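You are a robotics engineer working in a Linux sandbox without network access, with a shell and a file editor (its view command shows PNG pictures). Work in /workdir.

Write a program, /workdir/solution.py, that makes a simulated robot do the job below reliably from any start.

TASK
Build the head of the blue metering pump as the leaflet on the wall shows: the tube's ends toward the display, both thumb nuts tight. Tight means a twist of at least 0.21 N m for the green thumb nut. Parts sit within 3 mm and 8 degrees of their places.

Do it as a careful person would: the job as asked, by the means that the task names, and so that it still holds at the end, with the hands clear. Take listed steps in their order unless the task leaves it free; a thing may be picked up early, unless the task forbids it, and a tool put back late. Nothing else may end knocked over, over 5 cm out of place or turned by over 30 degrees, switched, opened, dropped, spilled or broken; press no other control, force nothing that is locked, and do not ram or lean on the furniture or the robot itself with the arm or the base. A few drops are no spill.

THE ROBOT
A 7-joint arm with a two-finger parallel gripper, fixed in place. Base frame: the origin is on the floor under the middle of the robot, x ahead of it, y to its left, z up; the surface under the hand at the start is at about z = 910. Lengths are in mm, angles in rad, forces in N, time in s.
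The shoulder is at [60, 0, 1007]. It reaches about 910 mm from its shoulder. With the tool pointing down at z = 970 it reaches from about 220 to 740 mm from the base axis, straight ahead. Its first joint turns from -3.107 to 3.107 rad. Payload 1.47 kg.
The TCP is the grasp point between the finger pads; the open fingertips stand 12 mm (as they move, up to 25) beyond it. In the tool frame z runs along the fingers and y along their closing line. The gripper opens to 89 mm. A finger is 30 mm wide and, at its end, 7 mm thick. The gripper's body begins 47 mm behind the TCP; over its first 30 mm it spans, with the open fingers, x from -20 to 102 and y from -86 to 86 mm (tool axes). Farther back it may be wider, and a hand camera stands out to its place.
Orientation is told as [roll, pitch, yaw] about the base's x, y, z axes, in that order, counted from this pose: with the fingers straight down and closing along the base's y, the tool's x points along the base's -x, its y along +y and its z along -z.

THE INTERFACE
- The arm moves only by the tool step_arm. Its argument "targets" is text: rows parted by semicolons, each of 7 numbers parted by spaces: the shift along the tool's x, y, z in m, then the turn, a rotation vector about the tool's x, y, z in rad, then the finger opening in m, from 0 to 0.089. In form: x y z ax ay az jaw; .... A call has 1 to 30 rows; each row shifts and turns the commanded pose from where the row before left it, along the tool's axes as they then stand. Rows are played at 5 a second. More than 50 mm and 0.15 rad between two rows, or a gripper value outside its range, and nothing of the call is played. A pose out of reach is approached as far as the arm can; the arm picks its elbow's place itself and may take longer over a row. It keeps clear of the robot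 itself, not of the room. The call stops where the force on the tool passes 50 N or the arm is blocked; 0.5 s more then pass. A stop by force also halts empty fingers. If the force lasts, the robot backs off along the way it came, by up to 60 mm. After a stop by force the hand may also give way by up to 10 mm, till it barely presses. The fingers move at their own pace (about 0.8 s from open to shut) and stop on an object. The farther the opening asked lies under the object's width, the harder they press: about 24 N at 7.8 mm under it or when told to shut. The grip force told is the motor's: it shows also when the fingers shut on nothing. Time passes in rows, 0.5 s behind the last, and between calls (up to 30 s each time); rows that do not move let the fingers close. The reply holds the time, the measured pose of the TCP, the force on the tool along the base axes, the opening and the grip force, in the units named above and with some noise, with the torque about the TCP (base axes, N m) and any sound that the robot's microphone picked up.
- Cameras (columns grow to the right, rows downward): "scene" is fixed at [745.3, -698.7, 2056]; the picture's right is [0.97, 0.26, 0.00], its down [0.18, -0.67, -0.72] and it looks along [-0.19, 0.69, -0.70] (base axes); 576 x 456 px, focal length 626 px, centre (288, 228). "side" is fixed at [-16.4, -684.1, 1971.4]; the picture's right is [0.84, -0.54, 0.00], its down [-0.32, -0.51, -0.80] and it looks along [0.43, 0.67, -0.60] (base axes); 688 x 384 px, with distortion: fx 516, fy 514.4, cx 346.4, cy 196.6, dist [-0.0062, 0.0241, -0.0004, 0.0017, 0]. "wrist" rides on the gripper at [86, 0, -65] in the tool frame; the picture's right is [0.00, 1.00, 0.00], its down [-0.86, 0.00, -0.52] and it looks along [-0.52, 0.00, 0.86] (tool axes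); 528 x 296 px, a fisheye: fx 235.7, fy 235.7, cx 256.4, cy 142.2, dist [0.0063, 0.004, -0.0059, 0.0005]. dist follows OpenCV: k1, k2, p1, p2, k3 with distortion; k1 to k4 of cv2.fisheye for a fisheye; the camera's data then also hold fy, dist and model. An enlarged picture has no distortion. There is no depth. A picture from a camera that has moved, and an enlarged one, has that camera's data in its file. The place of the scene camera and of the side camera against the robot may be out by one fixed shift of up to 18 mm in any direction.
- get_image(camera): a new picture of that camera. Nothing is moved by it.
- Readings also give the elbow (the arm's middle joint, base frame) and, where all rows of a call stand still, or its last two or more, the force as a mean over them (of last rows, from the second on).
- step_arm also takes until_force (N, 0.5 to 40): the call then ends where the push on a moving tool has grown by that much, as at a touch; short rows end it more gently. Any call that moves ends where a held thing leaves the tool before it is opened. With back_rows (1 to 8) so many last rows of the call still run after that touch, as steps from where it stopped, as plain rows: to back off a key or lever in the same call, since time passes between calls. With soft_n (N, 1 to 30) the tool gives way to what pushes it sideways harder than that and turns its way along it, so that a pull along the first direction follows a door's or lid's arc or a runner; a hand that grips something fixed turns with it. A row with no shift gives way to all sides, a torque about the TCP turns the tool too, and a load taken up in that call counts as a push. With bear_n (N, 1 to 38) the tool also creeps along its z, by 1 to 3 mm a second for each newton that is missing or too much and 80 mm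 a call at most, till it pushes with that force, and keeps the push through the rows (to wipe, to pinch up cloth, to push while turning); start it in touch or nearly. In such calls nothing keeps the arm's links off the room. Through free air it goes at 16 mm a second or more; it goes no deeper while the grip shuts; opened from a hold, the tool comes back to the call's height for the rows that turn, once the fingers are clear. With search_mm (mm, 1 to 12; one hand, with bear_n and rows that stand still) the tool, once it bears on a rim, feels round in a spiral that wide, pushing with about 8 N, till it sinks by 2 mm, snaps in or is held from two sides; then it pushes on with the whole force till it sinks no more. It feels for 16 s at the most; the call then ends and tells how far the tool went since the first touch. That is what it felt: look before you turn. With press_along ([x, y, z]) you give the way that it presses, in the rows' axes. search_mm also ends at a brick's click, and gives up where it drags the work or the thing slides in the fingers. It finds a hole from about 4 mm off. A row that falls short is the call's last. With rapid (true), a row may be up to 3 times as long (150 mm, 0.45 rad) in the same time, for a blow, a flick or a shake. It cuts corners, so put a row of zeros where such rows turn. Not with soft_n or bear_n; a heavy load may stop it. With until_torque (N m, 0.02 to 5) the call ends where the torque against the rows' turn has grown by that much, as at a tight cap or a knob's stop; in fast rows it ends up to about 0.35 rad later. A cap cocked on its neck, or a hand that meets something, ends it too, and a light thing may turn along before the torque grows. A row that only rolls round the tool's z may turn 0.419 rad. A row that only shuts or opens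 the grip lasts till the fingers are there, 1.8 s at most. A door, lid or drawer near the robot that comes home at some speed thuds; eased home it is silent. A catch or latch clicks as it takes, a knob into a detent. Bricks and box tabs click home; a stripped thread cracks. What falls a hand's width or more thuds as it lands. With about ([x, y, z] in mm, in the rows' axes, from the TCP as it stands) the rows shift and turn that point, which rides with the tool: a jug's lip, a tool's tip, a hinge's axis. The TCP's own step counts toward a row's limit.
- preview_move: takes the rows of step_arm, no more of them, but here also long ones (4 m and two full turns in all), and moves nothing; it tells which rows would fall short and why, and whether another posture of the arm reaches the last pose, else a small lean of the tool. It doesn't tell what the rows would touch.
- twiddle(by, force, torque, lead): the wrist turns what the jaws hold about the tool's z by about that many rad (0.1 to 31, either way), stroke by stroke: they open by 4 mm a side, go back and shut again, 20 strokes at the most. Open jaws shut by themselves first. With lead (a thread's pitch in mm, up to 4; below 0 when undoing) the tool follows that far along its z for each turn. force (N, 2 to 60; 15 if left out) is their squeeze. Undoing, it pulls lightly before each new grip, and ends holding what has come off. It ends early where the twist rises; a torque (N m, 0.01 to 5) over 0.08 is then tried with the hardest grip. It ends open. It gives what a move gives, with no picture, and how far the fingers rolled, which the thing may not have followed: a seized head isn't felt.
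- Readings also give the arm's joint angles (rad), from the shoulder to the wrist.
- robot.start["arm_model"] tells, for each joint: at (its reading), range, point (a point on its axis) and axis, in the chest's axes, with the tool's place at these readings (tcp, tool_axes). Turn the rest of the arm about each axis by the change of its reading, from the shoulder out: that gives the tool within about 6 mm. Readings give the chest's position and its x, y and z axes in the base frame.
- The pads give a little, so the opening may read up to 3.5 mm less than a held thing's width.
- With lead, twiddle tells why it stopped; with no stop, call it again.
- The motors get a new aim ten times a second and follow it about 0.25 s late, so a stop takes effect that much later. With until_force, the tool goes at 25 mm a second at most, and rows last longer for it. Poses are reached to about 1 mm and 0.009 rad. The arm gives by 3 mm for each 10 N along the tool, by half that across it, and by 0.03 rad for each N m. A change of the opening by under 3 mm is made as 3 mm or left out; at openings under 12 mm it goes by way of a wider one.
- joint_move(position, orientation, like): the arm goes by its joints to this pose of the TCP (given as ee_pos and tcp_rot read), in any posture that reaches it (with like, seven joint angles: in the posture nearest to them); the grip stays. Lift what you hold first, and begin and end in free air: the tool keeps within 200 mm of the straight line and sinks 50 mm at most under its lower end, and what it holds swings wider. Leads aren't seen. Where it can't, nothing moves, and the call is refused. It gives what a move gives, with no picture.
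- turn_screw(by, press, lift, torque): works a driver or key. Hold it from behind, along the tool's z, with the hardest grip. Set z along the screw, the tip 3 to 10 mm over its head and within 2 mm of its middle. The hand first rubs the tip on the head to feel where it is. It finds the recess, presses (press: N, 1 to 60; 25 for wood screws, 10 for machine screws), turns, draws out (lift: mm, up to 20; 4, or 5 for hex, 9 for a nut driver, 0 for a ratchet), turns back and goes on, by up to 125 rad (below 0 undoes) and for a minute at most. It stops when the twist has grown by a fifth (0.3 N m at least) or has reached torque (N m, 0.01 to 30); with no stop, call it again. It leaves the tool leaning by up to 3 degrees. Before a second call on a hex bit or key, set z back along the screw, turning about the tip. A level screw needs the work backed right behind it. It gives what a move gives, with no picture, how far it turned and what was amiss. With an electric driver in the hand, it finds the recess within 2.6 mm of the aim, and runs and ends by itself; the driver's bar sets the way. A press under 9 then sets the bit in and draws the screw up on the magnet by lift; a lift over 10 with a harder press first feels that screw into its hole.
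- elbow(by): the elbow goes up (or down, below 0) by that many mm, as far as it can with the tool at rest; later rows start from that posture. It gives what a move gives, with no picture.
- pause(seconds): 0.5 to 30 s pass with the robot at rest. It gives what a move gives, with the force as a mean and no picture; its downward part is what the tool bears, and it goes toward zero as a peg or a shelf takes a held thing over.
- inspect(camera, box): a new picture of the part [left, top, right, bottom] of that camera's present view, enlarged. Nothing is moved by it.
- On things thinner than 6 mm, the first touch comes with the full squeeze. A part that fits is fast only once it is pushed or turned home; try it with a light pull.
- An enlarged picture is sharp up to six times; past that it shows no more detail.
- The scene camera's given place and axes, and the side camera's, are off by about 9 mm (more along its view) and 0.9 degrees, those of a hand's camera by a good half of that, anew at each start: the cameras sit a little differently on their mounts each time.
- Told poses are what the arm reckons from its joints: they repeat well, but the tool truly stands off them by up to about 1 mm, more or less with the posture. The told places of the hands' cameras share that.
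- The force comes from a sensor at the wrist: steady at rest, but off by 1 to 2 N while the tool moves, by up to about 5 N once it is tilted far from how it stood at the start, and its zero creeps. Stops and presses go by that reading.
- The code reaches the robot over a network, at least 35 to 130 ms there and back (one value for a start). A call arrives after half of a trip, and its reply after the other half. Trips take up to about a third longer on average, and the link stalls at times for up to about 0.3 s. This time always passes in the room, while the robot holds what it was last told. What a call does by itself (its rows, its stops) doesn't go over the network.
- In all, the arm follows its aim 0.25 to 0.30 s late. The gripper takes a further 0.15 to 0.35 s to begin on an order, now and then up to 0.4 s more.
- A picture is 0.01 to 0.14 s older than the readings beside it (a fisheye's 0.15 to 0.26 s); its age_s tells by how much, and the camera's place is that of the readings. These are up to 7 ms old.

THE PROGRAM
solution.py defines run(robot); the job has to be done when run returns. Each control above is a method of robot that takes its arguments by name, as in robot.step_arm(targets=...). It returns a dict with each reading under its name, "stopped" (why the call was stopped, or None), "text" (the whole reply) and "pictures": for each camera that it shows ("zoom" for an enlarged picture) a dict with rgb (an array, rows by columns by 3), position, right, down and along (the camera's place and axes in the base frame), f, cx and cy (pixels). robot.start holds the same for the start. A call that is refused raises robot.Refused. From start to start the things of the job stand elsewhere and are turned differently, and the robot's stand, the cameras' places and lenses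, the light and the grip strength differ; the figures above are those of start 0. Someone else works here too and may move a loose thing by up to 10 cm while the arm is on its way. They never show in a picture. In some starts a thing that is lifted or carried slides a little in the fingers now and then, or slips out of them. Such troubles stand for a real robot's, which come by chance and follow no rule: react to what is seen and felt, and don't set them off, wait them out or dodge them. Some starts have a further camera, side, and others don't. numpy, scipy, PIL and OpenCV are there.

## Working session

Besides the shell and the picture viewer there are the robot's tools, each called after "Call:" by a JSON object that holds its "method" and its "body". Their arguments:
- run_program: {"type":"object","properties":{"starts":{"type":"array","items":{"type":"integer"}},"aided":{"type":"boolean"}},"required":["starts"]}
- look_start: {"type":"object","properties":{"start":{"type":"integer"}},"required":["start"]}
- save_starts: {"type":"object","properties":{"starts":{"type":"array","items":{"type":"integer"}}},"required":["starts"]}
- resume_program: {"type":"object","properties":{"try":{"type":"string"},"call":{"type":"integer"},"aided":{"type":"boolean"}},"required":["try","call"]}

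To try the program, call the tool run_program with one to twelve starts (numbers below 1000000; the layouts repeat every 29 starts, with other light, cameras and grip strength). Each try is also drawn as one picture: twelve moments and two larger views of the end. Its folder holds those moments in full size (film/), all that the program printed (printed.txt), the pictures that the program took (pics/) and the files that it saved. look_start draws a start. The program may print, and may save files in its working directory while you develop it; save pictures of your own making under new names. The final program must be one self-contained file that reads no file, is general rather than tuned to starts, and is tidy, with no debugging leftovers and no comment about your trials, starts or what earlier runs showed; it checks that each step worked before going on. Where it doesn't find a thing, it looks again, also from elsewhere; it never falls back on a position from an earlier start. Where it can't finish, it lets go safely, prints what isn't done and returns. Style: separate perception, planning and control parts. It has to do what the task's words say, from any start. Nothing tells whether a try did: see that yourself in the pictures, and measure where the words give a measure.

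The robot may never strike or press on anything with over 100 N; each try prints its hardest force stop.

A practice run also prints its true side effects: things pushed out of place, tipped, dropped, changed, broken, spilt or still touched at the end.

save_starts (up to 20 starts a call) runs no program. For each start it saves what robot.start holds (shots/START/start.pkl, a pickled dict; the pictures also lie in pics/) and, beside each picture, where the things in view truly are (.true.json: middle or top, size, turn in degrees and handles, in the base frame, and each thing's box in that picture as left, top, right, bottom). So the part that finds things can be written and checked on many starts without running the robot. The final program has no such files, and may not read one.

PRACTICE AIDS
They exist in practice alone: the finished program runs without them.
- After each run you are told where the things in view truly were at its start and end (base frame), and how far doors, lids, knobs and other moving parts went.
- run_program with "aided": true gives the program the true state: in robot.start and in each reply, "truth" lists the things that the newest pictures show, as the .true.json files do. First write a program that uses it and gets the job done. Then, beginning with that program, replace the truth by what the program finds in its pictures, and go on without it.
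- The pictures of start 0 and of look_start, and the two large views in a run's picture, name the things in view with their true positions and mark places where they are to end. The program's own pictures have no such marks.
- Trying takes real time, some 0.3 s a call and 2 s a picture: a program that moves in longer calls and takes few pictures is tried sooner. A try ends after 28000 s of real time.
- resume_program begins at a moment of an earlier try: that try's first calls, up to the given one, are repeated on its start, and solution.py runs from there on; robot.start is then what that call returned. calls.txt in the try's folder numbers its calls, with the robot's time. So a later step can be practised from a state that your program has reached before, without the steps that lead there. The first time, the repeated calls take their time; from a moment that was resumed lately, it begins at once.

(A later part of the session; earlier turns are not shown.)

View /workdir/dev/m.png

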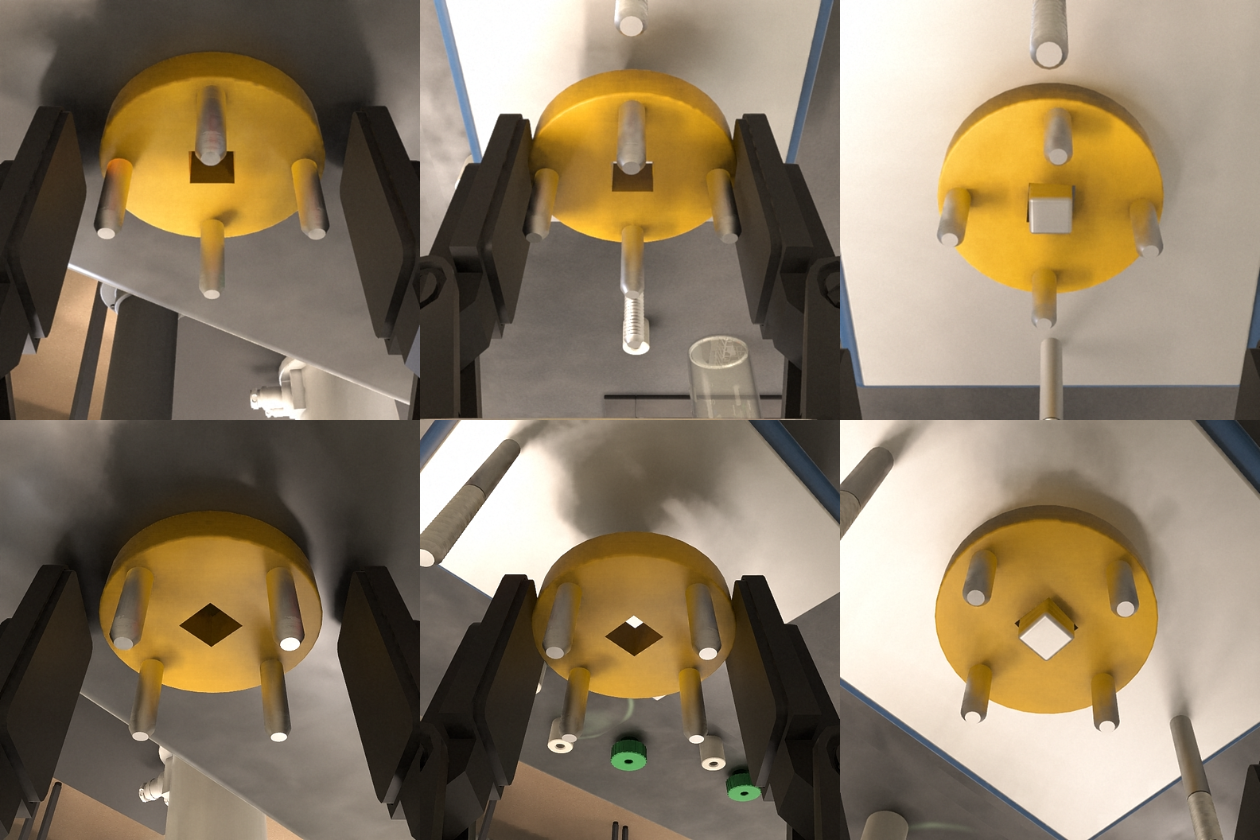

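```bash
cd /workdir; md5sum solution.py; grep -h "twists n=" runs/066_*/log.txt runs/064_*/log.txt | awk '{n=NF; print $(n-2)}' | cut -d/ -f1 | sort | uniq -c; grep -il "crack" runs/06[456]_*/*.txt; grep -h -o "heard: [a-z, ]*" runs/06[46]_*/log.txt | sort | uniq -c
```

```text
c76bea22ab40976d31cb8804b4e80edb  solution.py
      3 0.26
    117 0.30
      1 heard: thud
```

View /workdir/runs/065_start148/film.png

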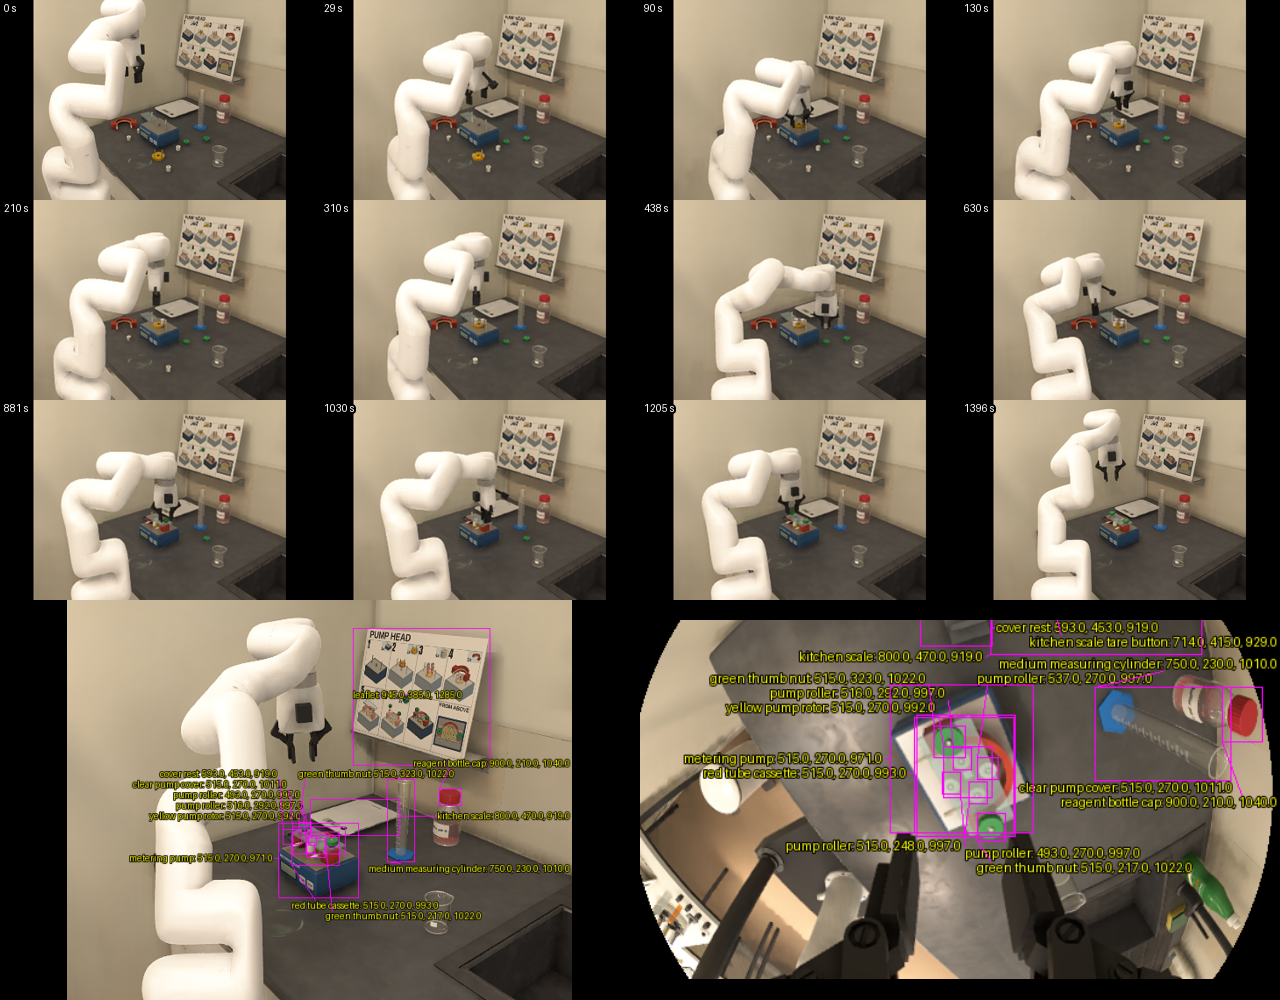

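Call:
{"method": "run_program", "body": {"starts": [155,156,157,158,159,160,161,162,163,164,169,173]}}

```text
start 155: the program ran to its end; ended at 929 s after 451 calls; force stops 0; side effects: none; picture: runs/067_start155/film.png
truly, at the start (base frame, mm): yellow pump rotor middle [236.0, 372.0, 924.0], turned 145.0 degrees; pump roller middle [484.0, 58.0, 919.0], turned 71.0 degrees; pump roller middle [340.0, 88.0, 919.0], turned 92.0 degrees; pump roller middle [369.0, -42.0, 919.0], turned -126.0 degrees; pump roller middle [291.0, 97.0, 919.0], turned 170.0 degrees; red tube cassette middle [371.0, 359.0, 925.0], turned 22.0 degrees; clear pump cover middle [523.0, 383.0, 931.0], turned -90.0 degrees; green thumb nut middle [586.0, 138.0, 918.0], turned -11.0 degrees; green thumb nut middle [292.0, 189.0, 918.0], turned 176.0 degrees; metering pump middle [465.0, 170.0, 971.0], turned -90.0 degrees; cover rest middle [523.0, 383.0, 919.0], turned -90.0 degrees
truly, at the end (base frame, mm): yellow pump rotor middle [465.0, 170.0, 992.0], turned 91.0 degrees; pump roller middle [487.0, 170.0, 997.0], turned 69.0 degrees; pump roller middle [465.0, 192.0, 997.0], turned -175.0 degrees; pump roller middle [465.0, 148.0, 997.0], turned -130.0 degrees; pump roller middle [443.0, 170.0, 997.0], turned 174.0 degrees; red tube cassette middle [466.0, 170.0, 993.0], turned -90.0 degrees; clear pump cover middle [465.0, 169.0, 1011.0], turned -90.0 degrees; green thumb nut middle [465.0, 117.0, 1022.0], turned -29.0 degrees; green thumb nut middle [465.0, 223.0, 1022.0], turned 157.0 degrees; metering pump middle [465.0, 170.0, 971.0], turned -90.0 degrees; medium measuring cylinder middle [700.0, 130.0, 1010.0], turned -90.0 degrees;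 cover rest middle [523.0, 383.0, 919.0], turned -90.0 degrees; kitchen scale tare button middle [664.0, 315.0, 929.0], slid to -0.0 (shut 0.0, open 2.0); leaflet middle [895.0, 285.0, 1285.0], turned -90.0 degrees; kitchen scale middle [750.0, 370.0, 919.0], turned -90.0 degrees; reagent bottle cap middle [850.0, 110.0, 1040.0], turned -98.0 degrees
truly, parts that move: kitchen scale tare button slides from 0 (shut) to 2 (open) mm: -0 at the start, -0 to -0 on the way, -0 at the end; middle wide drawer slides from 0 (shut) to 420 (open) mm: 0 at the start, 0 to 0 on the way, 0 at the end
The pump head is built.

start 156: the program ran to its end; ended at 1087 s after 541 calls; force stops 0; side effects: none; picture: runs/067_start156/film.png
truly, at the start (base frame, mm): yellow pump rotor middle [318.0, 333.0, 924.0], turned -162.0 degrees; pump roller middle [363.0, 94.0, 919.0], turned -23.0 degrees; pump roller middle [394.0, 145.0, 919.0], turned -21.0 degrees; pump roller middle [454.0, 102.0, 919.0], turned -55.0 degrees; pump roller middle [480.0, -18.0, 919.0], turned -19.0 degrees; red tube cassette middle [463.0, 389.0, 925.0], turned 83.0 degrees; clear pump cover middle [611.0, 436.0, 931.0], turned -94.0 degrees; green thumb nut middle [505.0, 100.0, 918.0], turned 22.0 degrees; green thumb nut middle [409.0, -3.0, 918.0], turned -66.0 degrees; metering pump middle [515.0, 220.0, 971.0], turned -90.0 degrees
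truly, at the end (base frame, mm): yellow pump rotor middle [515.0, 220.0, 992.0], turned -180.0 degrees; pump roller middle [515.0, 198.0, 997.0], turned -164.0 degrees; pump roller middle [516.0, 242.0, 997.0], turned 45.0 degrees; pump roller middle [537.0, 220.0, 997.0], turned -49.0 degrees; pump roller middle [493.0, 220.0, 997.0], turned -13.0 degrees; red tube cassette middle [516.0, 220.0, 993.0], turned -90.0 degrees; clear pump cover middle [516.0, 220.0, 1011.0], turned -90.0 degrees; green thumb nut middle [515.0, 167.0, 1022.0], turned 6.0 degrees; green thumb nut middle [515.0, 273.0, 1022.0], turned -74.0 degrees; metering pump middle [515.0, 220.0, 971.0], turned -90.0 degrees; medium measuring cylinder middle [750.0, 180.0, 1010.0], turned -90.0 degrees; cover rest middle [611.0, 436.0, 919.0], turned -94.0 degrees; kitchen scale tare button middle [714.0, 365.0, 929.0], slid to -0.0 (shut 0.0, open 2.0); leaflet middle [945.0, 335.0, 1285.0], turned -90.0 degrees; kitchen scale middle [800.0, 420.0, 919.0], turned -90.0 degrees; reagent bottle cap middle [900.0, 160.0, 1040.0], turned -98.0 degrees
truly, parts that move: kitchen scale tare button slides from 0 (shut) to 2 (open) mm: -0 at the start, -0 to -0 on the way, -0 at the end; top wide drawer slides from 0 (shut) to 420 (open) mm: 0 at the start, 0 to 0 on the way, 0 at the end; middle wide drawer slides from 0 (shut) to 420 (open) mm: 0 at the start, 0 to 0 on the way, 0 at the end
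roller: it slipped out of the fingers
roller: it lay badly, so it was first laid anew
The pump head is built.

start 157: the program ran to its end; ended at 994 s after 491 calls; force stops 0; side effects: none; picture: runs/067_start157/film.png
truly, at the start (base frame, mm): yellow pump rotor middle [360.0, 188.0, 924.0], turned -126.0 degrees; pump roller middle [458.0, 238.0, 919.0], turned -73.0 degrees; pump roller middle [506.0, -61.0, 919.0], turned 66.0 degrees; pump roller middle [437.0, -7.0, 919.0], turned 65.0 degrees; pump roller middle [360.0, 54.0, 919.0], turned 146.0 degrees; red tube cassette middle [492.0, 366.0, 925.0], turned 77.0 degrees; clear pump cover middle [612.0, 309.0, 931.0], turned -82.0 degrees; green thumb nut middle [692.0, 170.0, 918.0], turned -152.0 degrees; green thumb nut middle [653.0, 64.0, 918.0], turned 69.0 degrees; metering pump middle [515.0, 120.0, 971.0], turned -90.0 degrees; dirty beaker middle [580.0, -190.0, 946.0], turned -30.0 degrees; medium measuring cylinder middle [750.0, 80.0, 1010.0], turned -90.0 degrees
truly, at the end (base frame, mm): yellow pump rotor middle [514.0, 120.0, 992.0], turned -90.0 degrees; pump roller middle [536.0, 120.0, 997.0], turned -70.0 degrees; pump roller middle [514.0, 98.0, 997.0], turned 71.0 degrees; pump roller middle [514.0, 142.0, 997.0], turned 67.0 degrees; pump roller middle [492.0, 120.0, 997.0], turned 145.0 degrees; red tube cassette middle [515.0, 120.0, 993.0], turned -89.0 degrees; clear pump cover middle [514.0, 120.0, 1011.0], turned -89.0 degrees; green thumb nut middle [513.0, 173.0, 1022.0], turned -168.0 degrees; green thumb nut middle [515.0, 67.0, 1022.0], turned 54.0 degrees; metering pump middle [514.0, 120.0, 971.0], turned -89.0 degrees; medium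 measuring cylinder middle [750.0, 80.0, 1010.0], turned -90.0 degrees; cover rest middle [612.0, 309.0, 919.0], turned -82.0 degrees; kitchen scale tare button middle [714.0, 265.0, 929.0], slid to -0.0 (shut 0.0, open 2.0); leaflet middle [945.0, 235.0, 1285.0], turned -90.0 degrees; kitchen scale middle [800.0, 320.0, 919.0], turned -90.0 degrees; reagent bottle cap middle [900.0, 60.0, 1040.0], turned -98.0 degrees
truly, parts that move: kitchen scale tare button slides from 0 (shut) to 2 (open) mm: -0 at the start, -0 to -0 on the way, -0 at the end
cover: the hand was stopped on its way
The pump head is built.

start 158: the program ran to its end; ended at 984 s after 499 calls; force stops 0; side effects: none; picture: runs/067_start158/film.png
truly, at the start (base frame, mm): yellow pump rotor middle [277.0, 109.0, 924.0], turned -106.0 degrees; pump roller middle [404.0, 76.0, 919.0], turned -127.0 degrees; pump roller middle [351.0, 282.0, 919.0], turned -109.0 degrees; pump roller middle [268.0, 240.0, 919.0], turned 165.0 degrees; pump roller middle [371.0, -18.0, 919.0], turned 8.0 degrees; red tube cassette middle [325.0, 446.0, 925.0], turned -3.0 degrees; clear pump cover middle [557.0, 433.0, 931.0], turned -82.0 degrees; green thumb nut middle [610.0, 295.0, 918.0], turned 59.0 degrees; green thumb nut middle [318.0, -30.0, 918.0], turned -39.0 degrees; metering pump middle [465.0, 220.0, 971.0], turned -90.0 degrees; cover rest middle [557.0, 433.0, 919.0], turned -82.0 degrees
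truly, at the end (base frame, mm): yellow pump rotor middle [465.0, 220.0, 992.0], turned -89.0 degrees; pump roller middle [465.0, 242.0, 997.0], turned -130.0 degrees; pump roller middle [487.0, 220.0, 997.0], turned -162.0 degrees; pump roller middle [443.0, 219.0, 997.0], turned 167.0 degrees; pump roller middle [466.0, 198.0, 997.0], turned 118.0 degrees; red tube cassette middle [466.0, 220.0, 993.0], turned -90.0 degrees; clear pump cover middle [465.0, 221.0, 1011.0], turned -91.0 degrees; green thumb nut middle [465.0, 167.0, 1022.0], turned 50.0 degrees; green thumb nut middle [465.0, 273.0, 1022.0], turned -56.0 degrees; metering pump middle [465.0, 220.0, 971.0], turned -90.0 degrees; medium measuring cylinder middle [700.0, 180.0, 1010.0], turned -90.0 degrees; cover rest middle [557.0, 433.0, 919.0], turned -82.0 degrees; kitchen scale tare button middle [664.0, 365.0, 929.0], slid to -0.0 (shut 0.0, open 2.0); leaflet middle [895.0, 335.0, 1285.0], turned -90.0 degrees; kitchen scale middle [750.0, 420.0, 919.0], turned -90.0 degrees; reagent bottle cap middle [850.0, 160.0, 1040.0], turned -98.0 degrees
truly, parts that move: kitchen scale tare button slides from 0 (shut) to 2 (open) mm: -0 at the start, -0 to -0 on the way, -0 at the end
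roller: it is not between the fingers
The pump head is built.

start 159: the program ran to its end; ended at 1046 s after 542 calls; force stops 0; side effects: none; picture: runs/067_start159/film.png
truly, at the start (base frame, mm): yellow pump rotor middle [385.0, 332.0, 924.0], turned -137.0 degrees; pump roller middle [331.0, -18.0, 919.0], turned -139.0 degrees; pump roller middle [368.0, -72.0, 919.0], turned 53.0 degrees; pump roller middle [511.0, -180.0, 919.0], turned -33.0 degrees; pump roller middle [334.0, 33.0, 919.0], turned -11.0 degrees; red tube cassette middle [331.0, 143.0, 925.0], turned 84.0 degrees; clear pump cover middle [597.0, 323.0, 931.0], turned -78.0 degrees; green thumb nut middle [752.0, 8.0, 918.0], turned 87.0 degrees; green thumb nut middle [674.0, -48.0, 918.0], turned -134.0 degrees; metering pump middle [515.0, 120.0, 971.0], turned -90.0 degrees; dirty beaker middle [580.0, -190.0, 946.0], turned -30.0 degrees
truly, at the end (base frame, mm): yellow pump rotor middle [515.0, 120.0, 992.0], turned -94.0 degrees; pump roller middle [517.0, 142.0, 997.0], turned 177.0 degrees; pump roller middle [493.0, 122.0, 997.0], turned 44.0 degrees; pump roller middle [514.0, 98.0, 997.0], turned 8.0 degrees; pump roller middle [537.0, 118.0, 997.0], turned -3.0 degrees; red tube cassette middle [516.0, 119.0, 993.0], turned -90.0 degrees; clear pump cover middle [515.0, 120.0, 1011.0], turned -90.0 degrees; green thumb nut middle [515.0, 173.0, 1022.0], turned 72.0 degrees; green thumb nut middle [515.0, 67.0, 1022.0], turned -143.0 degrees; metering pump middle [515.0, 120.0, 971.0], turned -90.0 degrees; medium measuring cylinder middle [750.0, 80.0, 1010.0], turned -90.0 degrees; cover rest middle [597.0, 323.0, 919.0], turned -78.0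 degrees; kitchen scale tare button middle [714.0, 265.0, 929.0], slid to -0.0 (shut 0.0, open 2.0); leaflet middle [945.0, 235.0, 1285.0], turned -90.0 degrees; kitchen scale middle [800.0, 320.0, 919.0], turned -90.0 degrees; reagent bottle cap middle [900.0, 60.0, 1040.0], turned -98.0 degrees
truly, parts that move: kitchen scale tare button slides from 0 (shut) to 2 (open) mm: -0 at the start, -0 to -0 on the way, -0 at the end
roller: it slipped out of the fingers
thumb nut: it is not seen in the fingers
The pump head is built.

start 160: the program ran to its end; ended at 1279 s after 651 calls; force stops 0; side effects: none; picture: runs/067_start160/film.png
truly, at the start (base frame, mm): yellow pump rotor middle [178.0, 402.0, 924.0], turned 104.0 degrees; pump roller middle [261.0, 290.0, 919.0], turned 178.0 degrees; pump roller middle [374.0, 362.0, 919.0], turned 9.0 degrees; pump roller middle [292.0, 369.0, 919.0], turned -93.0 degrees; pump roller middle [458.0, 411.0, 919.0], turned 28.0 degrees; red tube cassette middle [130.0, 548.0, 925.0], turned 21.0 degrees; clear pump cover middle [389.0, 663.0, 931.0], turned -44.0 degrees; green thumb nut middle [412.0, 292.0, 918.0], turned 0.0 degrees; green thumb nut middle [413.0, 390.0, 918.0], turned -157.0 degrees; metering pump middle [350.0, 520.0, 971.0], turned -45.0 degrees
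truly, at the end (base frame, mm): yellow pump rotor middle [350.0, 520.0, 992.0], turned 134.0 degrees; pump roller middle [365.0, 504.0, 997.0], turned -168.0 degrees; pump roller middle [335.0, 536.0, 997.0], turned 57.0 degrees; pump roller middle [335.0, 505.0, 997.0], turned -73.0 degrees; pump roller middle [366.0, 535.0, 997.0], turned 12.0 degrees; red tube cassette middle [351.0, 521.0, 993.0], turned -45.0 degrees; clear pump cover middle [350.0, 519.0, 1011.0], turned -45.0 degrees; green thumb nut middle [312.0, 557.0, 1022.0], turned 2.0 degrees; green thumb nut middle [387.0, 482.0, 1022.0], turned -153.0 degrees; metering pump middle [350.0, 520.0, 971.0], turned -45.0 degrees; cover rest middle [390.0, 663.0, 919.0], turned -44.0 degrees; medium measuring cylinder middle [544.0, 658.0, 1010.0], turned -45.0 degrees; kitchen scale tare button middle [388.0, 763.0, 929.0], slid to -0.0 (shut 0.0, open 2.0); leaflet middle [572.0, 905.0, 1285.0], turned -45.0 degrees; kitchen scale middle [410.0, 863.0, 919.0], turned -45.0 degrees; reagent bottle cap middle [664.0, 750.0, 1040.0], turned -53.0 degrees
truly, parts that move: kitchen scale tare button slides from 0 (shut) to 2 (open) mm: -0 at the start, -0 to -0 on the way, -0 at the end; top wide drawer slides from 0 (shut) to 420 (open) mm: 0 at the start, 0 to 0 on the way, 0 at the end; middle wide drawer slides from 0 (shut) to 420 (open) mm: 0 at the start, 0 to 0 on the way, 0 at the end
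rotor: it is no longer where it lay
cover: it is not seen at its seat
thumb nut: it slipped out of the fingers
thumb nut: it slipped out of the fingers
The pump head is built.

start 161: the program ran to its end; ended at 1000 s after 503 calls; force stops 0; side effects: none; picture: runs/067_start161/film.png
truly, at the start (base frame, mm): yellow pump rotor middle [160.0, 558.0, 924.0], turned 70.0 degrees; pump roller middle [309.0, 159.0, 919.0], turned -45.0 degrees; pump roller middle [306.0, 278.0, 919.0], turned -81.0 degrees; pump roller middle [441.0, 386.0, 919.0], turned -96.0 degrees; pump roller middle [215.0, 481.0, 919.0], turned -156.0 degrees; red tube cassette middle [202.0, 350.0, 925.0], turned 159.0 degrees; clear pump cover middle [246.0, 670.0, 931.0], turned -51.0 degrees; green thumb nut middle [548.0, 445.0, 918.0], turned 96.0 degrees; green thumb nut middle [482.0, 301.0, 918.0], turned 137.0 degrees; metering pump middle [350.0, 449.0, 971.0], turned -45.0 degrees; cover rest middle [246.0, 670.0, 919.0], turned -51.0 degrees; medium measuring cylinder middle [544.0, 587.0, 1010.0], turned -45.0 degrees; kitchen scale tare button middle [388.0, 692.0, 929.0], slid to -0.0 (shut 0.0, open 2.0); top wide drawer middle [316.0, 422.0, 752.0], slid to 0.0 (shut 0.0, open 420.0)
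truly, at the end (base frame, mm): yellow pump rotor middle [350.0, 449.0, 992.0], turned 135.0 degrees; pump roller middle [365.0, 434.0, 997.0], turned -59.0 degrees; pump roller middle [334.0, 433.0, 997.0], turned -92.0 degrees; pump roller middle [365.0, 465.0, 997.0], turned -106.0 degrees; pump roller middle [334.0, 465.0, 997.0], turned -173.0 degrees; red tube cassette middle [350.0, 450.0, 993.0], turned -45.0 degrees; clear pump cover middle [351.0, 449.0, 1011.0], turned -45.0 degrees; green thumb nut middle [387.0, 411.0, 1022.0], turned 85.0 degrees; green thumb nut middle [312.0, 486.0, 1022.0], turned 141.0 degrees; metering pump middle [350.0, 449.0, 971.0], turned -45.0 degrees; medium measuring cylinder middle [544.0, 587.0, 1010.0], turned -45.0 degrees; cover rest middle [246.0, 670.0, 919.0], turned -51.0 degrees; kitchen scale tare button middle [388.0, 692.0, 929.0], slid to -0.0 (shut 0.0, open 2.0); leaflet middle [572.0, 834.0, 1285.0], turned -45.0 degrees; kitchen scale middle [410.0, 792.0, 919.0], turned -45.0 degrees; reagent bottle cap middle [664.0, 679.0, 1040.0], turned -53.0 degrees
truly, parts that move: kitchen scale tare button slides from 0 (shut) to 2 (open) mm: -0 at the start, -0 to -0 on the way, -0 at the end; top wide drawer slides from 0 (shut) to 420 (open) mm: 0 at the start, 0 to 0 on the way, 0 at the end; middle wide drawer slides from 0 (shut) to 420 (open) mm: 0 at the start, 0 to 0 on the way, 0 at the end
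cassette: it slipped out of the fingers
The pump head is built.

start 162: the program ran to its end; ended at 952 s after 493 calls; force stops 0; side effects: none; picture: runs/067_start162/film.png
truly, at the start (base frame, mm): yellow pump rotor middle [93.0, 474.0, 924.0], turned -168.0 degrees; pump roller middle [229.0, 400.0, 919.0], turned 5.0 degrees; pump roller middle [325.0, 432.0, 919.0], turned 138.0 degrees; pump roller middle [201.0, 311.0, 919.0], turned -54.0 degrees; pump roller middle [346.0, 272.0, 919.0], turned 114.0 degrees; red tube cassette middle [16.0, 589.0, 925.0], turned 91.0 degrees; clear pump cover middle [107.0, 757.0, 931.0], turned -64.0 degrees; green thumb nut middle [143.0, 340.0, 918.0], turned -45.0 degrees; green thumb nut middle [447.0, 467.0, 918.0], turned -78.0 degrees
truly, at the end (base frame, mm): yellow pump rotor middle [244.0, 555.0, 992.0], turned -135.0 degrees; pump roller middle [229.0, 571.0, 997.0], turned 52.0 degrees; pump roller middle [260.0, 571.0, 997.0], turned 147.0 degrees; pump roller middle [228.0, 540.0, 997.0], turned -37.0 degrees; pump roller middle [259.0, 540.0, 997.0], turned 126.0 degrees; red tube cassette middle [245.0, 556.0, 993.0], turned -45.0 degrees; clear pump cover middle [244.0, 555.0, 1011.0], turned -45.0 degrees; green thumb nut middle [206.0, 593.0, 1022.0], turned -121.0 degrees; green thumb nut middle [282.0, 518.0, 1022.0], turned -108.0 degrees; metering pump middle [244.0, 555.0, 971.0], turned -45.0 degrees; medium measuring cylinder middle [438.0, 693.0, 1010.0], turned -45.0 degrees; cover rest middle [107.0, 757.0, 919.0], turned -64.0 degrees; kitchen scale tare button middle [282.0, 798.0, 929.0], slid to -0.0 (shut 0.0, open 2.0); leaflet middle [466.0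, 940.0, 1285.0], turned -45.0 degrees; kitchen scale middle [304.0, 898.0, 919.0], turned -45.0 degrees; reagent bottle cap middle [559.0, 785.0, 1040.0], turned -53.0 degrees
truly, parts that move: kitchen scale tare button slides from 0 (shut) to 2 (open) mm: -0 at the start, -0 to -0 on the way, -0 at the end
cassette: it slipped out of the fingers
The pump head is built.

start 163: the program ran to its end; ended at 918 s after 450 calls; force stops 0; side effects: none; picture: runs/067_start163/film.png
truly, at the start (base frame, mm): yellow pump rotor middle [194.0, 439.0, 924.0], turned -65.0 degrees; pump roller middle [258.0, 520.0, 919.0], turned -135.0 degrees; pump roller middle [326.0, 408.0, 919.0], turned -24.0 degrees; pump roller middle [343.0, 462.0, 919.0], turned -58.0 degrees; pump roller middle [621.0, 278.0, 919.0], turned -118.0 degrees; red tube cassette middle [176.0, 629.0, 925.0], turned 179.0 degrees; clear pump cover middle [352.0, 705.0, 931.0], turned -55.0 degrees; green thumb nut middle [460.0, 300.0, 918.0], turned -56.0 degrees; green thumb nut middle [520.0, 445.0, 918.0], turned 81.0 degrees; metering pump middle [421.0, 520.0, 971.0], turned -45.0 degrees; cover rest middle [352.0, 705.0, 919.0], turned -55.0 degrees
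truly, at the end (base frame, mm): yellow pump rotor middle [420.0, 520.0, 992.0], turned -46.0 degrees; pump roller middle [405.0, 505.0, 997.0], turned -150.0 degrees; pump roller middle [405.0, 536.0, 997.0], turned -15.0 degrees; pump roller middle [436.0, 535.0, 997.0], turned -14.0 degrees; pump roller middle [435.0, 504.0, 997.0], turned -102.0 degrees; red tube cassette middle [421.0, 521.0, 993.0], turned -45.0 degrees; clear pump cover middle [420.0, 520.0, 1011.0], turned -44.0 degrees; green thumb nut middle [383.0, 557.0, 1022.0], turned -49.0 degrees; green thumb nut middle [458.0, 482.0, 1022.0], turned 51.0 degrees; metering pump middle [421.0, 520.0, 971.0], turned -45.0 degrees; cover rest middle [352.0, 705.0, 919.0], turned -55.0 degrees; medium measuring cylinder middle [615.0, 658.0, 1010.0], turned -45.0 degrees; kitchen scale tare button middle [459.0, 763.0, 929.0], slid to -0.0 (shut 0.0, open 2.0); leaflet middle [643.0, 905.0, 1285.0], turned -45.0 degrees; kitchen scale middle [481.0, 863.0, 919.0], turned -45.0 degrees; reagent bottle cap middle [735.0, 750.0, 1040.0], turned -53.0 degrees
truly, parts that move: kitchen scale tare button slides from 0 (shut) to 2 (open) mm: -0 at the start, -0 to -0 on the way, -0 at the end; top wide drawer slides from 0 (shut) to 420 (open) mm: 0 at the start, 0 to 0 on the way, 0 at the end; middle wide drawer slides from 0 (shut) to 420 (open) mm: 0 at the start, 0 to 0 on the way, 0 at the end
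The pump head is built.

start 164: the program ran to its end; ended at 898 s after 451 calls; force stops 0; side effects: none; picture: runs/067_start164/film.png
truly, at the start (base frame, mm): yellow pump rotor middle [333.0, 81.0, 924.0], turned -114.0 degrees; pump roller middle [540.0, 183.0, 919.0], turned 163.0 degrees; pump roller middle [414.0, -80.0, 919.0], turned 147.0 degrees; pump roller middle [419.0, -37.0, 919.0], turned -154.0 degrees; pump roller middle [334.0, -139.0, 919.0], turned -66.0 degrees; red tube cassette middle [357.0, 238.0, 925.0], turned 162.0 degrees; clear pump cover middle [603.0, 282.0, 931.0], turned -107.0 degrees; green thumb nut middle [544.0, -73.0, 918.0], turned 110.0 degrees; green thumb nut middle [654.0, 14.0, 918.0], turned 29.0 degrees; metering pump middle [515.0, 70.0, 971.0], turned -90.0 degrees; dirty beaker middle [580.0, -240.0, 946.0], turned -30.0 degrees
truly, at the end (base frame, mm): yellow pump rotor middle [515.0, 69.0, 992.0], turned -90.0 degrees; pump roller middle [537.0, 70.0, 997.0], turned 160.0 degrees; pump roller middle [494.0, 70.0, 997.0], turned 144.0 degrees; pump roller middle [516.0, 91.0, 997.0], turned -149.0 degrees; pump roller middle [515.0, 47.0, 997.0], turned -74.0 degrees; red tube cassette middle [516.0, 70.0, 993.0], turned -90.0 degrees; clear pump cover middle [515.0, 70.0, 1011.0], turned -90.0 degrees; green thumb nut middle [515.0, 17.0, 1022.0], turned 101.0 degrees; green thumb nut middle [515.0, 123.0, 1022.0], turned 11.0 degrees; metering pump middle [515.0, 70.0, 971.0], turned -90.0 degrees; medium measuring cylinder middle [750.0, 30.0, 1010.0], turned -90.0 degrees; cover rest middle [603.0, 282.0, 919.0], turned -107.0 degrees; kitchen scale tare button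 middle [714.0, 215.0, 929.0], slid to -0.0 (shut 0.0, open 2.0); leaflet middle [945.0, 185.0, 1285.0], turned -90.0 degrees; kitchen scale middle [800.0, 270.0, 919.0], turned -90.0 degrees; reagent bottle cap middle [900.0, 10.0, 1040.0], turned -98.0 degrees
truly, parts that move: kitchen scale tare button slides from 0 (shut) to 2 (open) mm: -0 at the start, -0 to -0 on the way, -0 at the end; top wide drawer slides from 0 (shut) to 420 (open) mm: 0 at the start, 0 to 0 on the way, 0 at the end; middle wide drawer slides from 0 (shut) to 420 (open) mm: 0 at the start, 0 to 0 on the way, 0 at the end
The pump head is built.

start 169: the program ran to its end; ended at 908 s after 450 calls; force stops 0; side effects: none; picture: runs/067_start169/film.png
truly, at the start (base frame, mm): yellow pump rotor middle [64.0, 567.0, 924.0], turned -127.0 degrees; pump roller middle [307.0, 516.0, 919.0], turned 91.0 degrees; pump roller middle [266.0, 473.0, 919.0], turned -9.0 degrees; pump roller middle [194.0, 468.0, 919.0], turned -82.0 degrees; pump roller middle [90.0, 624.0, 919.0], turned 155.0 degrees; red tube cassette middle [-15.0, 673.0, 925.0], turned -99.0 degrees; clear pump cover middle [145.0, 788.0, 931.0], turned -55.0 degrees; green thumb nut middle [452.0, 520.0, 918.0], turned 100.0 degrees; green thumb nut middle [127.0, 490.0, 918.0], turned 80.0 degrees; metering pump middle [244.0, 626.0, 971.0], turned -45.0 degrees
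truly, at the end (base frame, mm): yellow pump rotor middle [244.0, 625.0, 992.0], turned -135.0 degrees; pump roller middle [259.0, 641.0, 997.0], turned 74.0 degrees; pump roller middle [229.0, 610.0, 997.0], turned 11.0 degrees; pump roller middle [260.0, 610.0, 997.0], turned -61.0 degrees; pump roller middle [228.0, 641.0, 997.0], turned -164.0 degrees; red tube cassette middle [244.0, 627.0, 993.0], turned -45.0 degrees; clear pump cover middle [244.0, 626.0, 1011.0], turned -45.0 degrees; green thumb nut middle [206.0, 663.0, 1022.0], turned 160.0 degrees; green thumb nut middle [281.0, 588.0, 1022.0], turned 56.0 degrees; metering pump middle [244.0, 626.0, 971.0], turned -45.0 degrees; cover rest middle [146.0, 789.0, 919.0], turned -55.0 degrees; medium measuring cylinder middle [438.0, 764.0, 1010.0], turned -45.0 degrees; kitchen scale tare button middle [282.0, 869.0, 929.0], slid to -0.0 (shut 0.0, open 2.0); leaflet middle [466.0, 1011.0, 1285.0], turned -45.0 degrees; kitchen scale middle [304.0, 969.0, 919.0], turned -45.0 degrees; reagent bottle cap middle [558.0, 856.0, 1040.0], turned -53.0 degrees
truly, parts that move: kitchen scale tare button slides from 0 (shut) to 2 (open) mm: -0 at the start, -0 to -0 on the way, -0 at the end
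The pump head is built.

start 173: the program ran to its end; ended at 1045 s after 545 calls; force stops 0; side effects: none; picture: runs/067_start173/film.png
truly, at the start (base frame, mm): yellow pump rotor middle [138.0, 500.0, 924.0], turned -41.0 degrees; pump roller middle [531.0, 373.0, 919.0], turned -165.0 degrees; pump roller middle [396.0, 409.0, 919.0], turned -129.0 degrees; pump roller middle [436.0, 391.0, 919.0], turned 145.0 degrees; pump roller middle [422.0, 478.0, 919.0], turned -52.0 degrees; red tube cassette middle [173.0, 674.0, 925.0], turned 161.0 degrees; clear pump cover middle [314.0, 781.0, 931.0], turned -45.0 degrees; green thumb nut middle [319.0, 465.0, 918.0], turned -13.0 degrees; green thumb nut middle [335.0, 300.0, 918.0], turned 147.0 degrees; metering pump middle [350.0, 591.0, 971.0], turned -45.0 degrees
truly, at the end (base frame, mm): yellow pump rotor middle [350.0, 590.0, 992.0], turned -44.0 degrees; pump roller middle [366.0, 575.0, 997.0], turned -180.0 degrees; pump roller middle [334.0, 606.0, 997.0], turned 12.0 degrees; pump roller middle [334.0, 575.0, 997.0], turned 167.0 degrees; pump roller middle [365.0, 606.0, 997.0], turned -23.0 degrees; red tube cassette middle [351.0, 592.0, 993.0], turned -45.0 degrees; clear pump cover middle [350.0, 591.0, 1011.0], turned -45.0 degrees; green thumb nut middle [387.0, 553.0, 1022.0], turned -13.0 degrees; green thumb nut middle [312.0, 628.0, 1022.0], turned 146.0 degrees; metering pump middle [350.0, 591.0, 971.0], turned -45.0 degrees; cover rest middle [314.0, 781.0, 919.0], turned -45.0 degrees; medium measuring cylinder middle [544.0, 729.0, 1010.0], turned -45.0 degrees; kitchen scale tare button middle [388.0, 834.0, 929.0], slid to -0.0 (shut 0.0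, open 2.0); leaflet middle [572.0, 976.0, 1285.0], turned -45.0 degrees; kitchen scale middle [410.0, 934.0, 919.0], turned -45.0 degrees; reagent bottle cap middle [664.0, 821.0, 1040.0], turned -53.0 degrees
truly, parts that move: kitchen scale tare button slides from 0 (shut) to 2 (open) mm: -0 at the start, -0 to -0 on the way, -0 at the end; top wide drawer slides from 0 (shut) to 420 (open) mm: 0 at the start, 0 to 0 on the way, 0 at the end; middle wide drawer slides from 0 (shut) to 420 (open) mm: 0 at the start, 0 to 0 on the way, 0 at the end
cassette: it lay badly, so it was first laid anew
cover: it lay badly, so it was first laid anew
The pump head is built.
```

```bash
cd /workdir/runs; ls 067_start157 067_start157/film; awk '$1>=132 && $1<=156' 067_start157/calls.txt | tr '\n' ';'; echo; ls 067_start157/pics | grep png | sed -n 50,75p | tr '\n' ' '; echo; awk '$1>=178 && $1<=205' 067_start160/calls.txt | tr '\n' ';'; echo; ls 067_start160/pics | grep png | sed -n 76,105p | tr '\n' ' '
```

```text
067_start157:
calls.txt
film
film.png
pics
printed.txt
solution.py

067_start157/film:
00_0s.png
01_33s.png
02_81s.png
03_118s.png
04_158s.png
05_230s.png
06_307s.png
07_438s.png
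08_540s.png
09_739s.png
10_867s.png
11_994s.png
132 232.6 s step_arm;133 232.7 s inspect;134 232.8 s inspect;135 234.1 s step_arm;136 235.3 s step_arm;137 236.6 s step_arm;138 241.3 s step_arm;139 259.1 s step_arm;140 260.6 s step_arm;141 261.3 s step_arm;142 262.5 s step_arm;143 264.2 s step_arm;144 264.3 s inspect;145 267.3 s step_arm;146 271.4 s step_arm;147 273.8 s step_arm;148 277.4 s step_arm;149 277.5 s inspect;150 279.8 s step_arm;151 280.0 s get_image;152 280.1 s inspect;153 281.9 s step_arm;154 282.0 s get_image;155 282.1 s inspect;156 284.1 s step_arm;
138_zoom.png 139_zoom.png 146_zoom.png 150_zoom.png 153_zoom.png 158_zoom.png 159_zoom.png 170_zoom.png 176_zoom.png 178_wrist.png 179_zoom.png 181_wrist.png 182_zoom.png 184_wrist.png 185_zoom.png 187_wrist.png 188_zoom.png 191_wrist.png 192_zoom.png 194_wrist.png 195_zoom.png 197_wrist.png 198_zoom.png 200_wrist.png 201_zoom.png 203_wrist.png 
178 304.7 s step_arm;179 307.6 s step_arm;180 309.4 s step_arm;181 311.1 s step_arm;182 311.2 s inspect;183 312.5 s elbow;184 315.7 s step_arm;185 322.4 s step_arm;186 323.9 s step_arm;187 324.0 s inspect;188 325.7 s step_arm;189 328.2 s step_arm;190 328.3 s inspect;191 329.6 s step_arm;192 335.2 s step_arm;193 335.3 s inspect;194 335.5 s inspect;195 336.8 s step_arm;196 338.0 s step_arm;197 339.3 s step_arm;198 341.6 s step_arm;199 347.8 s step_arm;200 349.2 s step_arm;201 350.7 s step_arm;202 352.2 s step_arm;203 353.6 s step_arm;204 353.8 s inspect;205 355.9 s step_arm;
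192_zoom.png 195_zoom.png 198_zoom.png 199_zoom.png 211_zoom.png 217_zoom.png 220_zoom.png 223_zoom.png 224_zoom.png 235_zoom.png 238_zoom.png 241_wrist.png 242_zoom.png 244_wrist.png 245_zoom.png 247_wrist.png 248_zoom.png 250_wrist.png 251_zoom.png 253_wrist.png 254_zoom.png 256_wrist.png 257_zoom.png 259_wrist.png 260_zoom.png 262_wrist.png 263_zoom.png 266_wrist.png 267_zoom.png 269_zoom.png 
```

```bash
cd /workdir/runs; python3 - <<'EOF'
from PIL import Image
fs=['067_start157/pics/170_zoom.png','067_start157/pics/176_zoom.png','067_start157/pics/179_zoom.png','067_start160/pics/224_zoom.png','067_start160/pics/235_zoom.png','067_start160/pics/238_zoom.png']
im=Image.new('RGB',(1350,900))
for i,f in enumerate(fs): im.paste(Image.open(f).convert('RGB').resize((450,450)),(450*(i%3),450*(i//3)))
im.save('/workdir/dev/m.png')
EOF
awk '$1>=205 && $1<=208' 067_start160/calls.txt | tr '\n' ';'; echo; awk '$1>=236 && $1<=262' 067_start160/calls.txt | tr '\n' ';'; for n in 170 176; do cat 067_start157/pics/${n}_zoom.json; echo; done
```

```text
205 355.9 s step_arm;206 359.5 s step_arm;207 359.6 s inspect;208 362.0 s step_arm;
236 384.7 s inspect;237 389.0 s step_arm;238 389.1 s inspect;239 393.4 s step_arm;240 393.5 s inspect;241 425.0 s step_arm;242 427.9 s step_arm;243 427.9 s inspect;244 429.2 s step_arm;245 431.7 s step_arm;246 431.8 s inspect;247 433.7 s step_arm;248 436.3 s step_arm;249 436.4 s inspect;250 436.6 s inspect;251 437.8 s step_arm;252 439.1 s step_arm;253 440.4 s step_arm;254 443.6 s step_arm;255 444.9 s step_arm;256 446.4 s step_arm;257 446.5 s inspect;258 448.8 s step_arm;259 455.5 s step_arm;260 457.0 s step_arm;261 457.1 s inspect;262 460.1 s step_arm;{"position": [503.1, 272.2, 1138.1], "right": [0.9986, 0.0517, -0.0128], "down": [0.0489, -0.7949,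 0.6048], "along": [0.0211, -0.6046, -0.7963], "f": 556.9, "cx": 255.5, "cy": 149.9, "age_s": 0.219}
{"position": [422.1, 94.8, 1339.7], "right": [0.2555, -0.9668, -0.0029], "down": [-0.9654, -0.2549, -0.0556], "along": [0.053, 0.017, -0.9985], "f": 392.4, "cx": 270.3, "cy": 311.7, "age_s": 0.218}
```

View /workdir/dev/m.png

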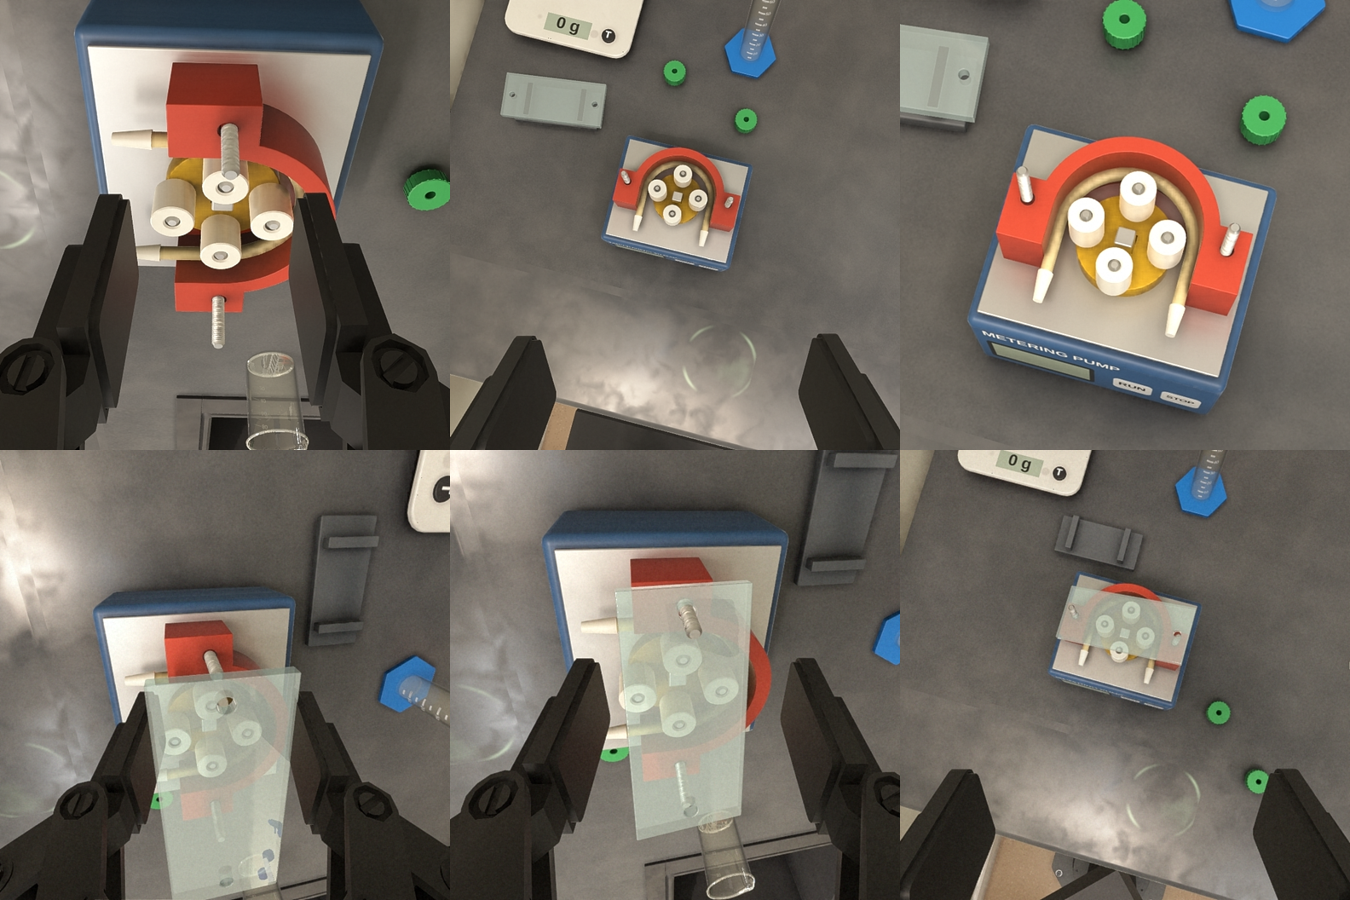

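```bash
cd /workdir; md5sum solution.py /tmp/final_v12.py; cat > solution.py <<'EOF'
def run(robot):
    print(robot.start["text"])
    print(robot.start.get("stopped"))
EOF
```

```text
c76bea22ab40976d31cb8804b4e80edb  solution.py
c76bea22ab40976d31cb8804b4e80edb  /tmp/final_v12.py
```

Call:
{"method": "resume_program", "body": {"try": "runs/067_start157", "call": 146, "aided": true}}

```text
start 157: the program ran to its end; ended at 271 s after 0 calls; force stops 0; side effects: none; picture: runs/068_start157/film.png
truly, at the start (base frame, mm): yellow pump rotor middle [360.0, 188.0, 924.0], turned -126.0 degrees; pump roller middle [458.0, 238.0, 919.0], turned -73.0 degrees; pump roller middle [506.0, -61.0, 919.0], turned 66.0 degrees; pump roller middle [437.0, -7.0, 919.0], turned 65.0 degrees; pump roller middle [360.0, 54.0, 919.0], turned 146.0 degrees; red tube cassette middle [492.0, 366.0, 925.0], turned 77.0 degrees; clear pump cover middle [612.0, 309.0, 931.0], turned -82.0 degrees; green thumb nut middle [692.0, 170.0, 918.0], turned -152.0 degrees; green thumb nut middle [653.0, 64.0, 918.0], turned 69.0 degrees; metering pump middle [515.0, 120.0, 971.0], turned -90.0 degrees; dirty beaker middle [580.0, -190.0, 946.0], turned -30.0 degrees; medium measuring cylinder middle [750.0, 80.0, 1010.0], turned -90.0 degrees
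truly, at the end (base frame, mm): yellow pump rotor middle [514.0, 120.0, 992.0], turned -90.0 degrees; pump roller middle [536.0, 120.0, 997.0], turned -70.0 degrees; pump roller middle [514.0, 98.0, 997.0], turned 71.0 degrees; pump roller middle [514.0, 142.0, 997.0], turned 67.0 degrees; pump roller middle [492.0, 120.0, 997.0], turned 145.0 degrees; red tube cassette middle [515.0, 120.0, 993.0], turned -89.0 degrees; clear pump cover middle [612.0, 309.0, 931.0], turned -82.0 degrees; green thumb nut middle [692.0, 170.0, 918.0], turned -152.0 degrees; green thumb nut middle [653.0, 64.0, 918.0], turned 69.0 degrees; cover rest middle [612.0, 309.0, 919.0], turned -82.0 degrees; kitchen scale tare button middle [714.0, 265.0, 929.0], slid to -0.0 (shut 0.0, open 2.0); kitchen scale middle [800.0, 320.0, 919.0], turned -90.0 degrees; metering pump middle [514.0, 120.0, 971.0], turned -89.0 degrees; medium measuring cylinder middle [750.0, 80.0, 1010.0], turned -90.0 degrees; red-capped buffer bottle middle [900.0, 60.0, 979.0], turned -98.0 degrees; reagent bottle cap middle [900.0, 60.0, 1040.0], turned -98.0 degrees
truly, parts that move: kitchen scale tare button slides from 0 (shut) to 2 (open) mm: -0 at the start, -0 to -0 on the way, -0 at the end
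time_s: 271.4
ee_pos: [612.3, 301.7, 979.4]
tcp_rot: [-0.004, -0.002, -1.447]
ft_force: [-0.2, -0.7, 0.3]
mean force: [0.04, -0.5, -0.01]
ft_torque: [0.09, -0.03, 0.01]
width: 67.5
grasp_force: 0.1
joint angles: [0.187, 0.62, 0.483, 1.206, -0.278, 1.384, -1.049]
elbow: [259.9, 63.0, 1218.8]
joints allow a turn about the tool's z of: [4.363, -2.094]
chest position: [0.0, -0.0, 1007.1]
chest axes: [[1.0, 0.0, 0.0], [0.0, 1.0, 0.0], [0.0, 0.0, 1.0]]
None
```

```bash
cd /workdir; cp /tmp/final_v12.py solution.py; md5sum solution.py
```

```text
c76bea22ab40976d31cb8804b4e80edb  solution.py
```

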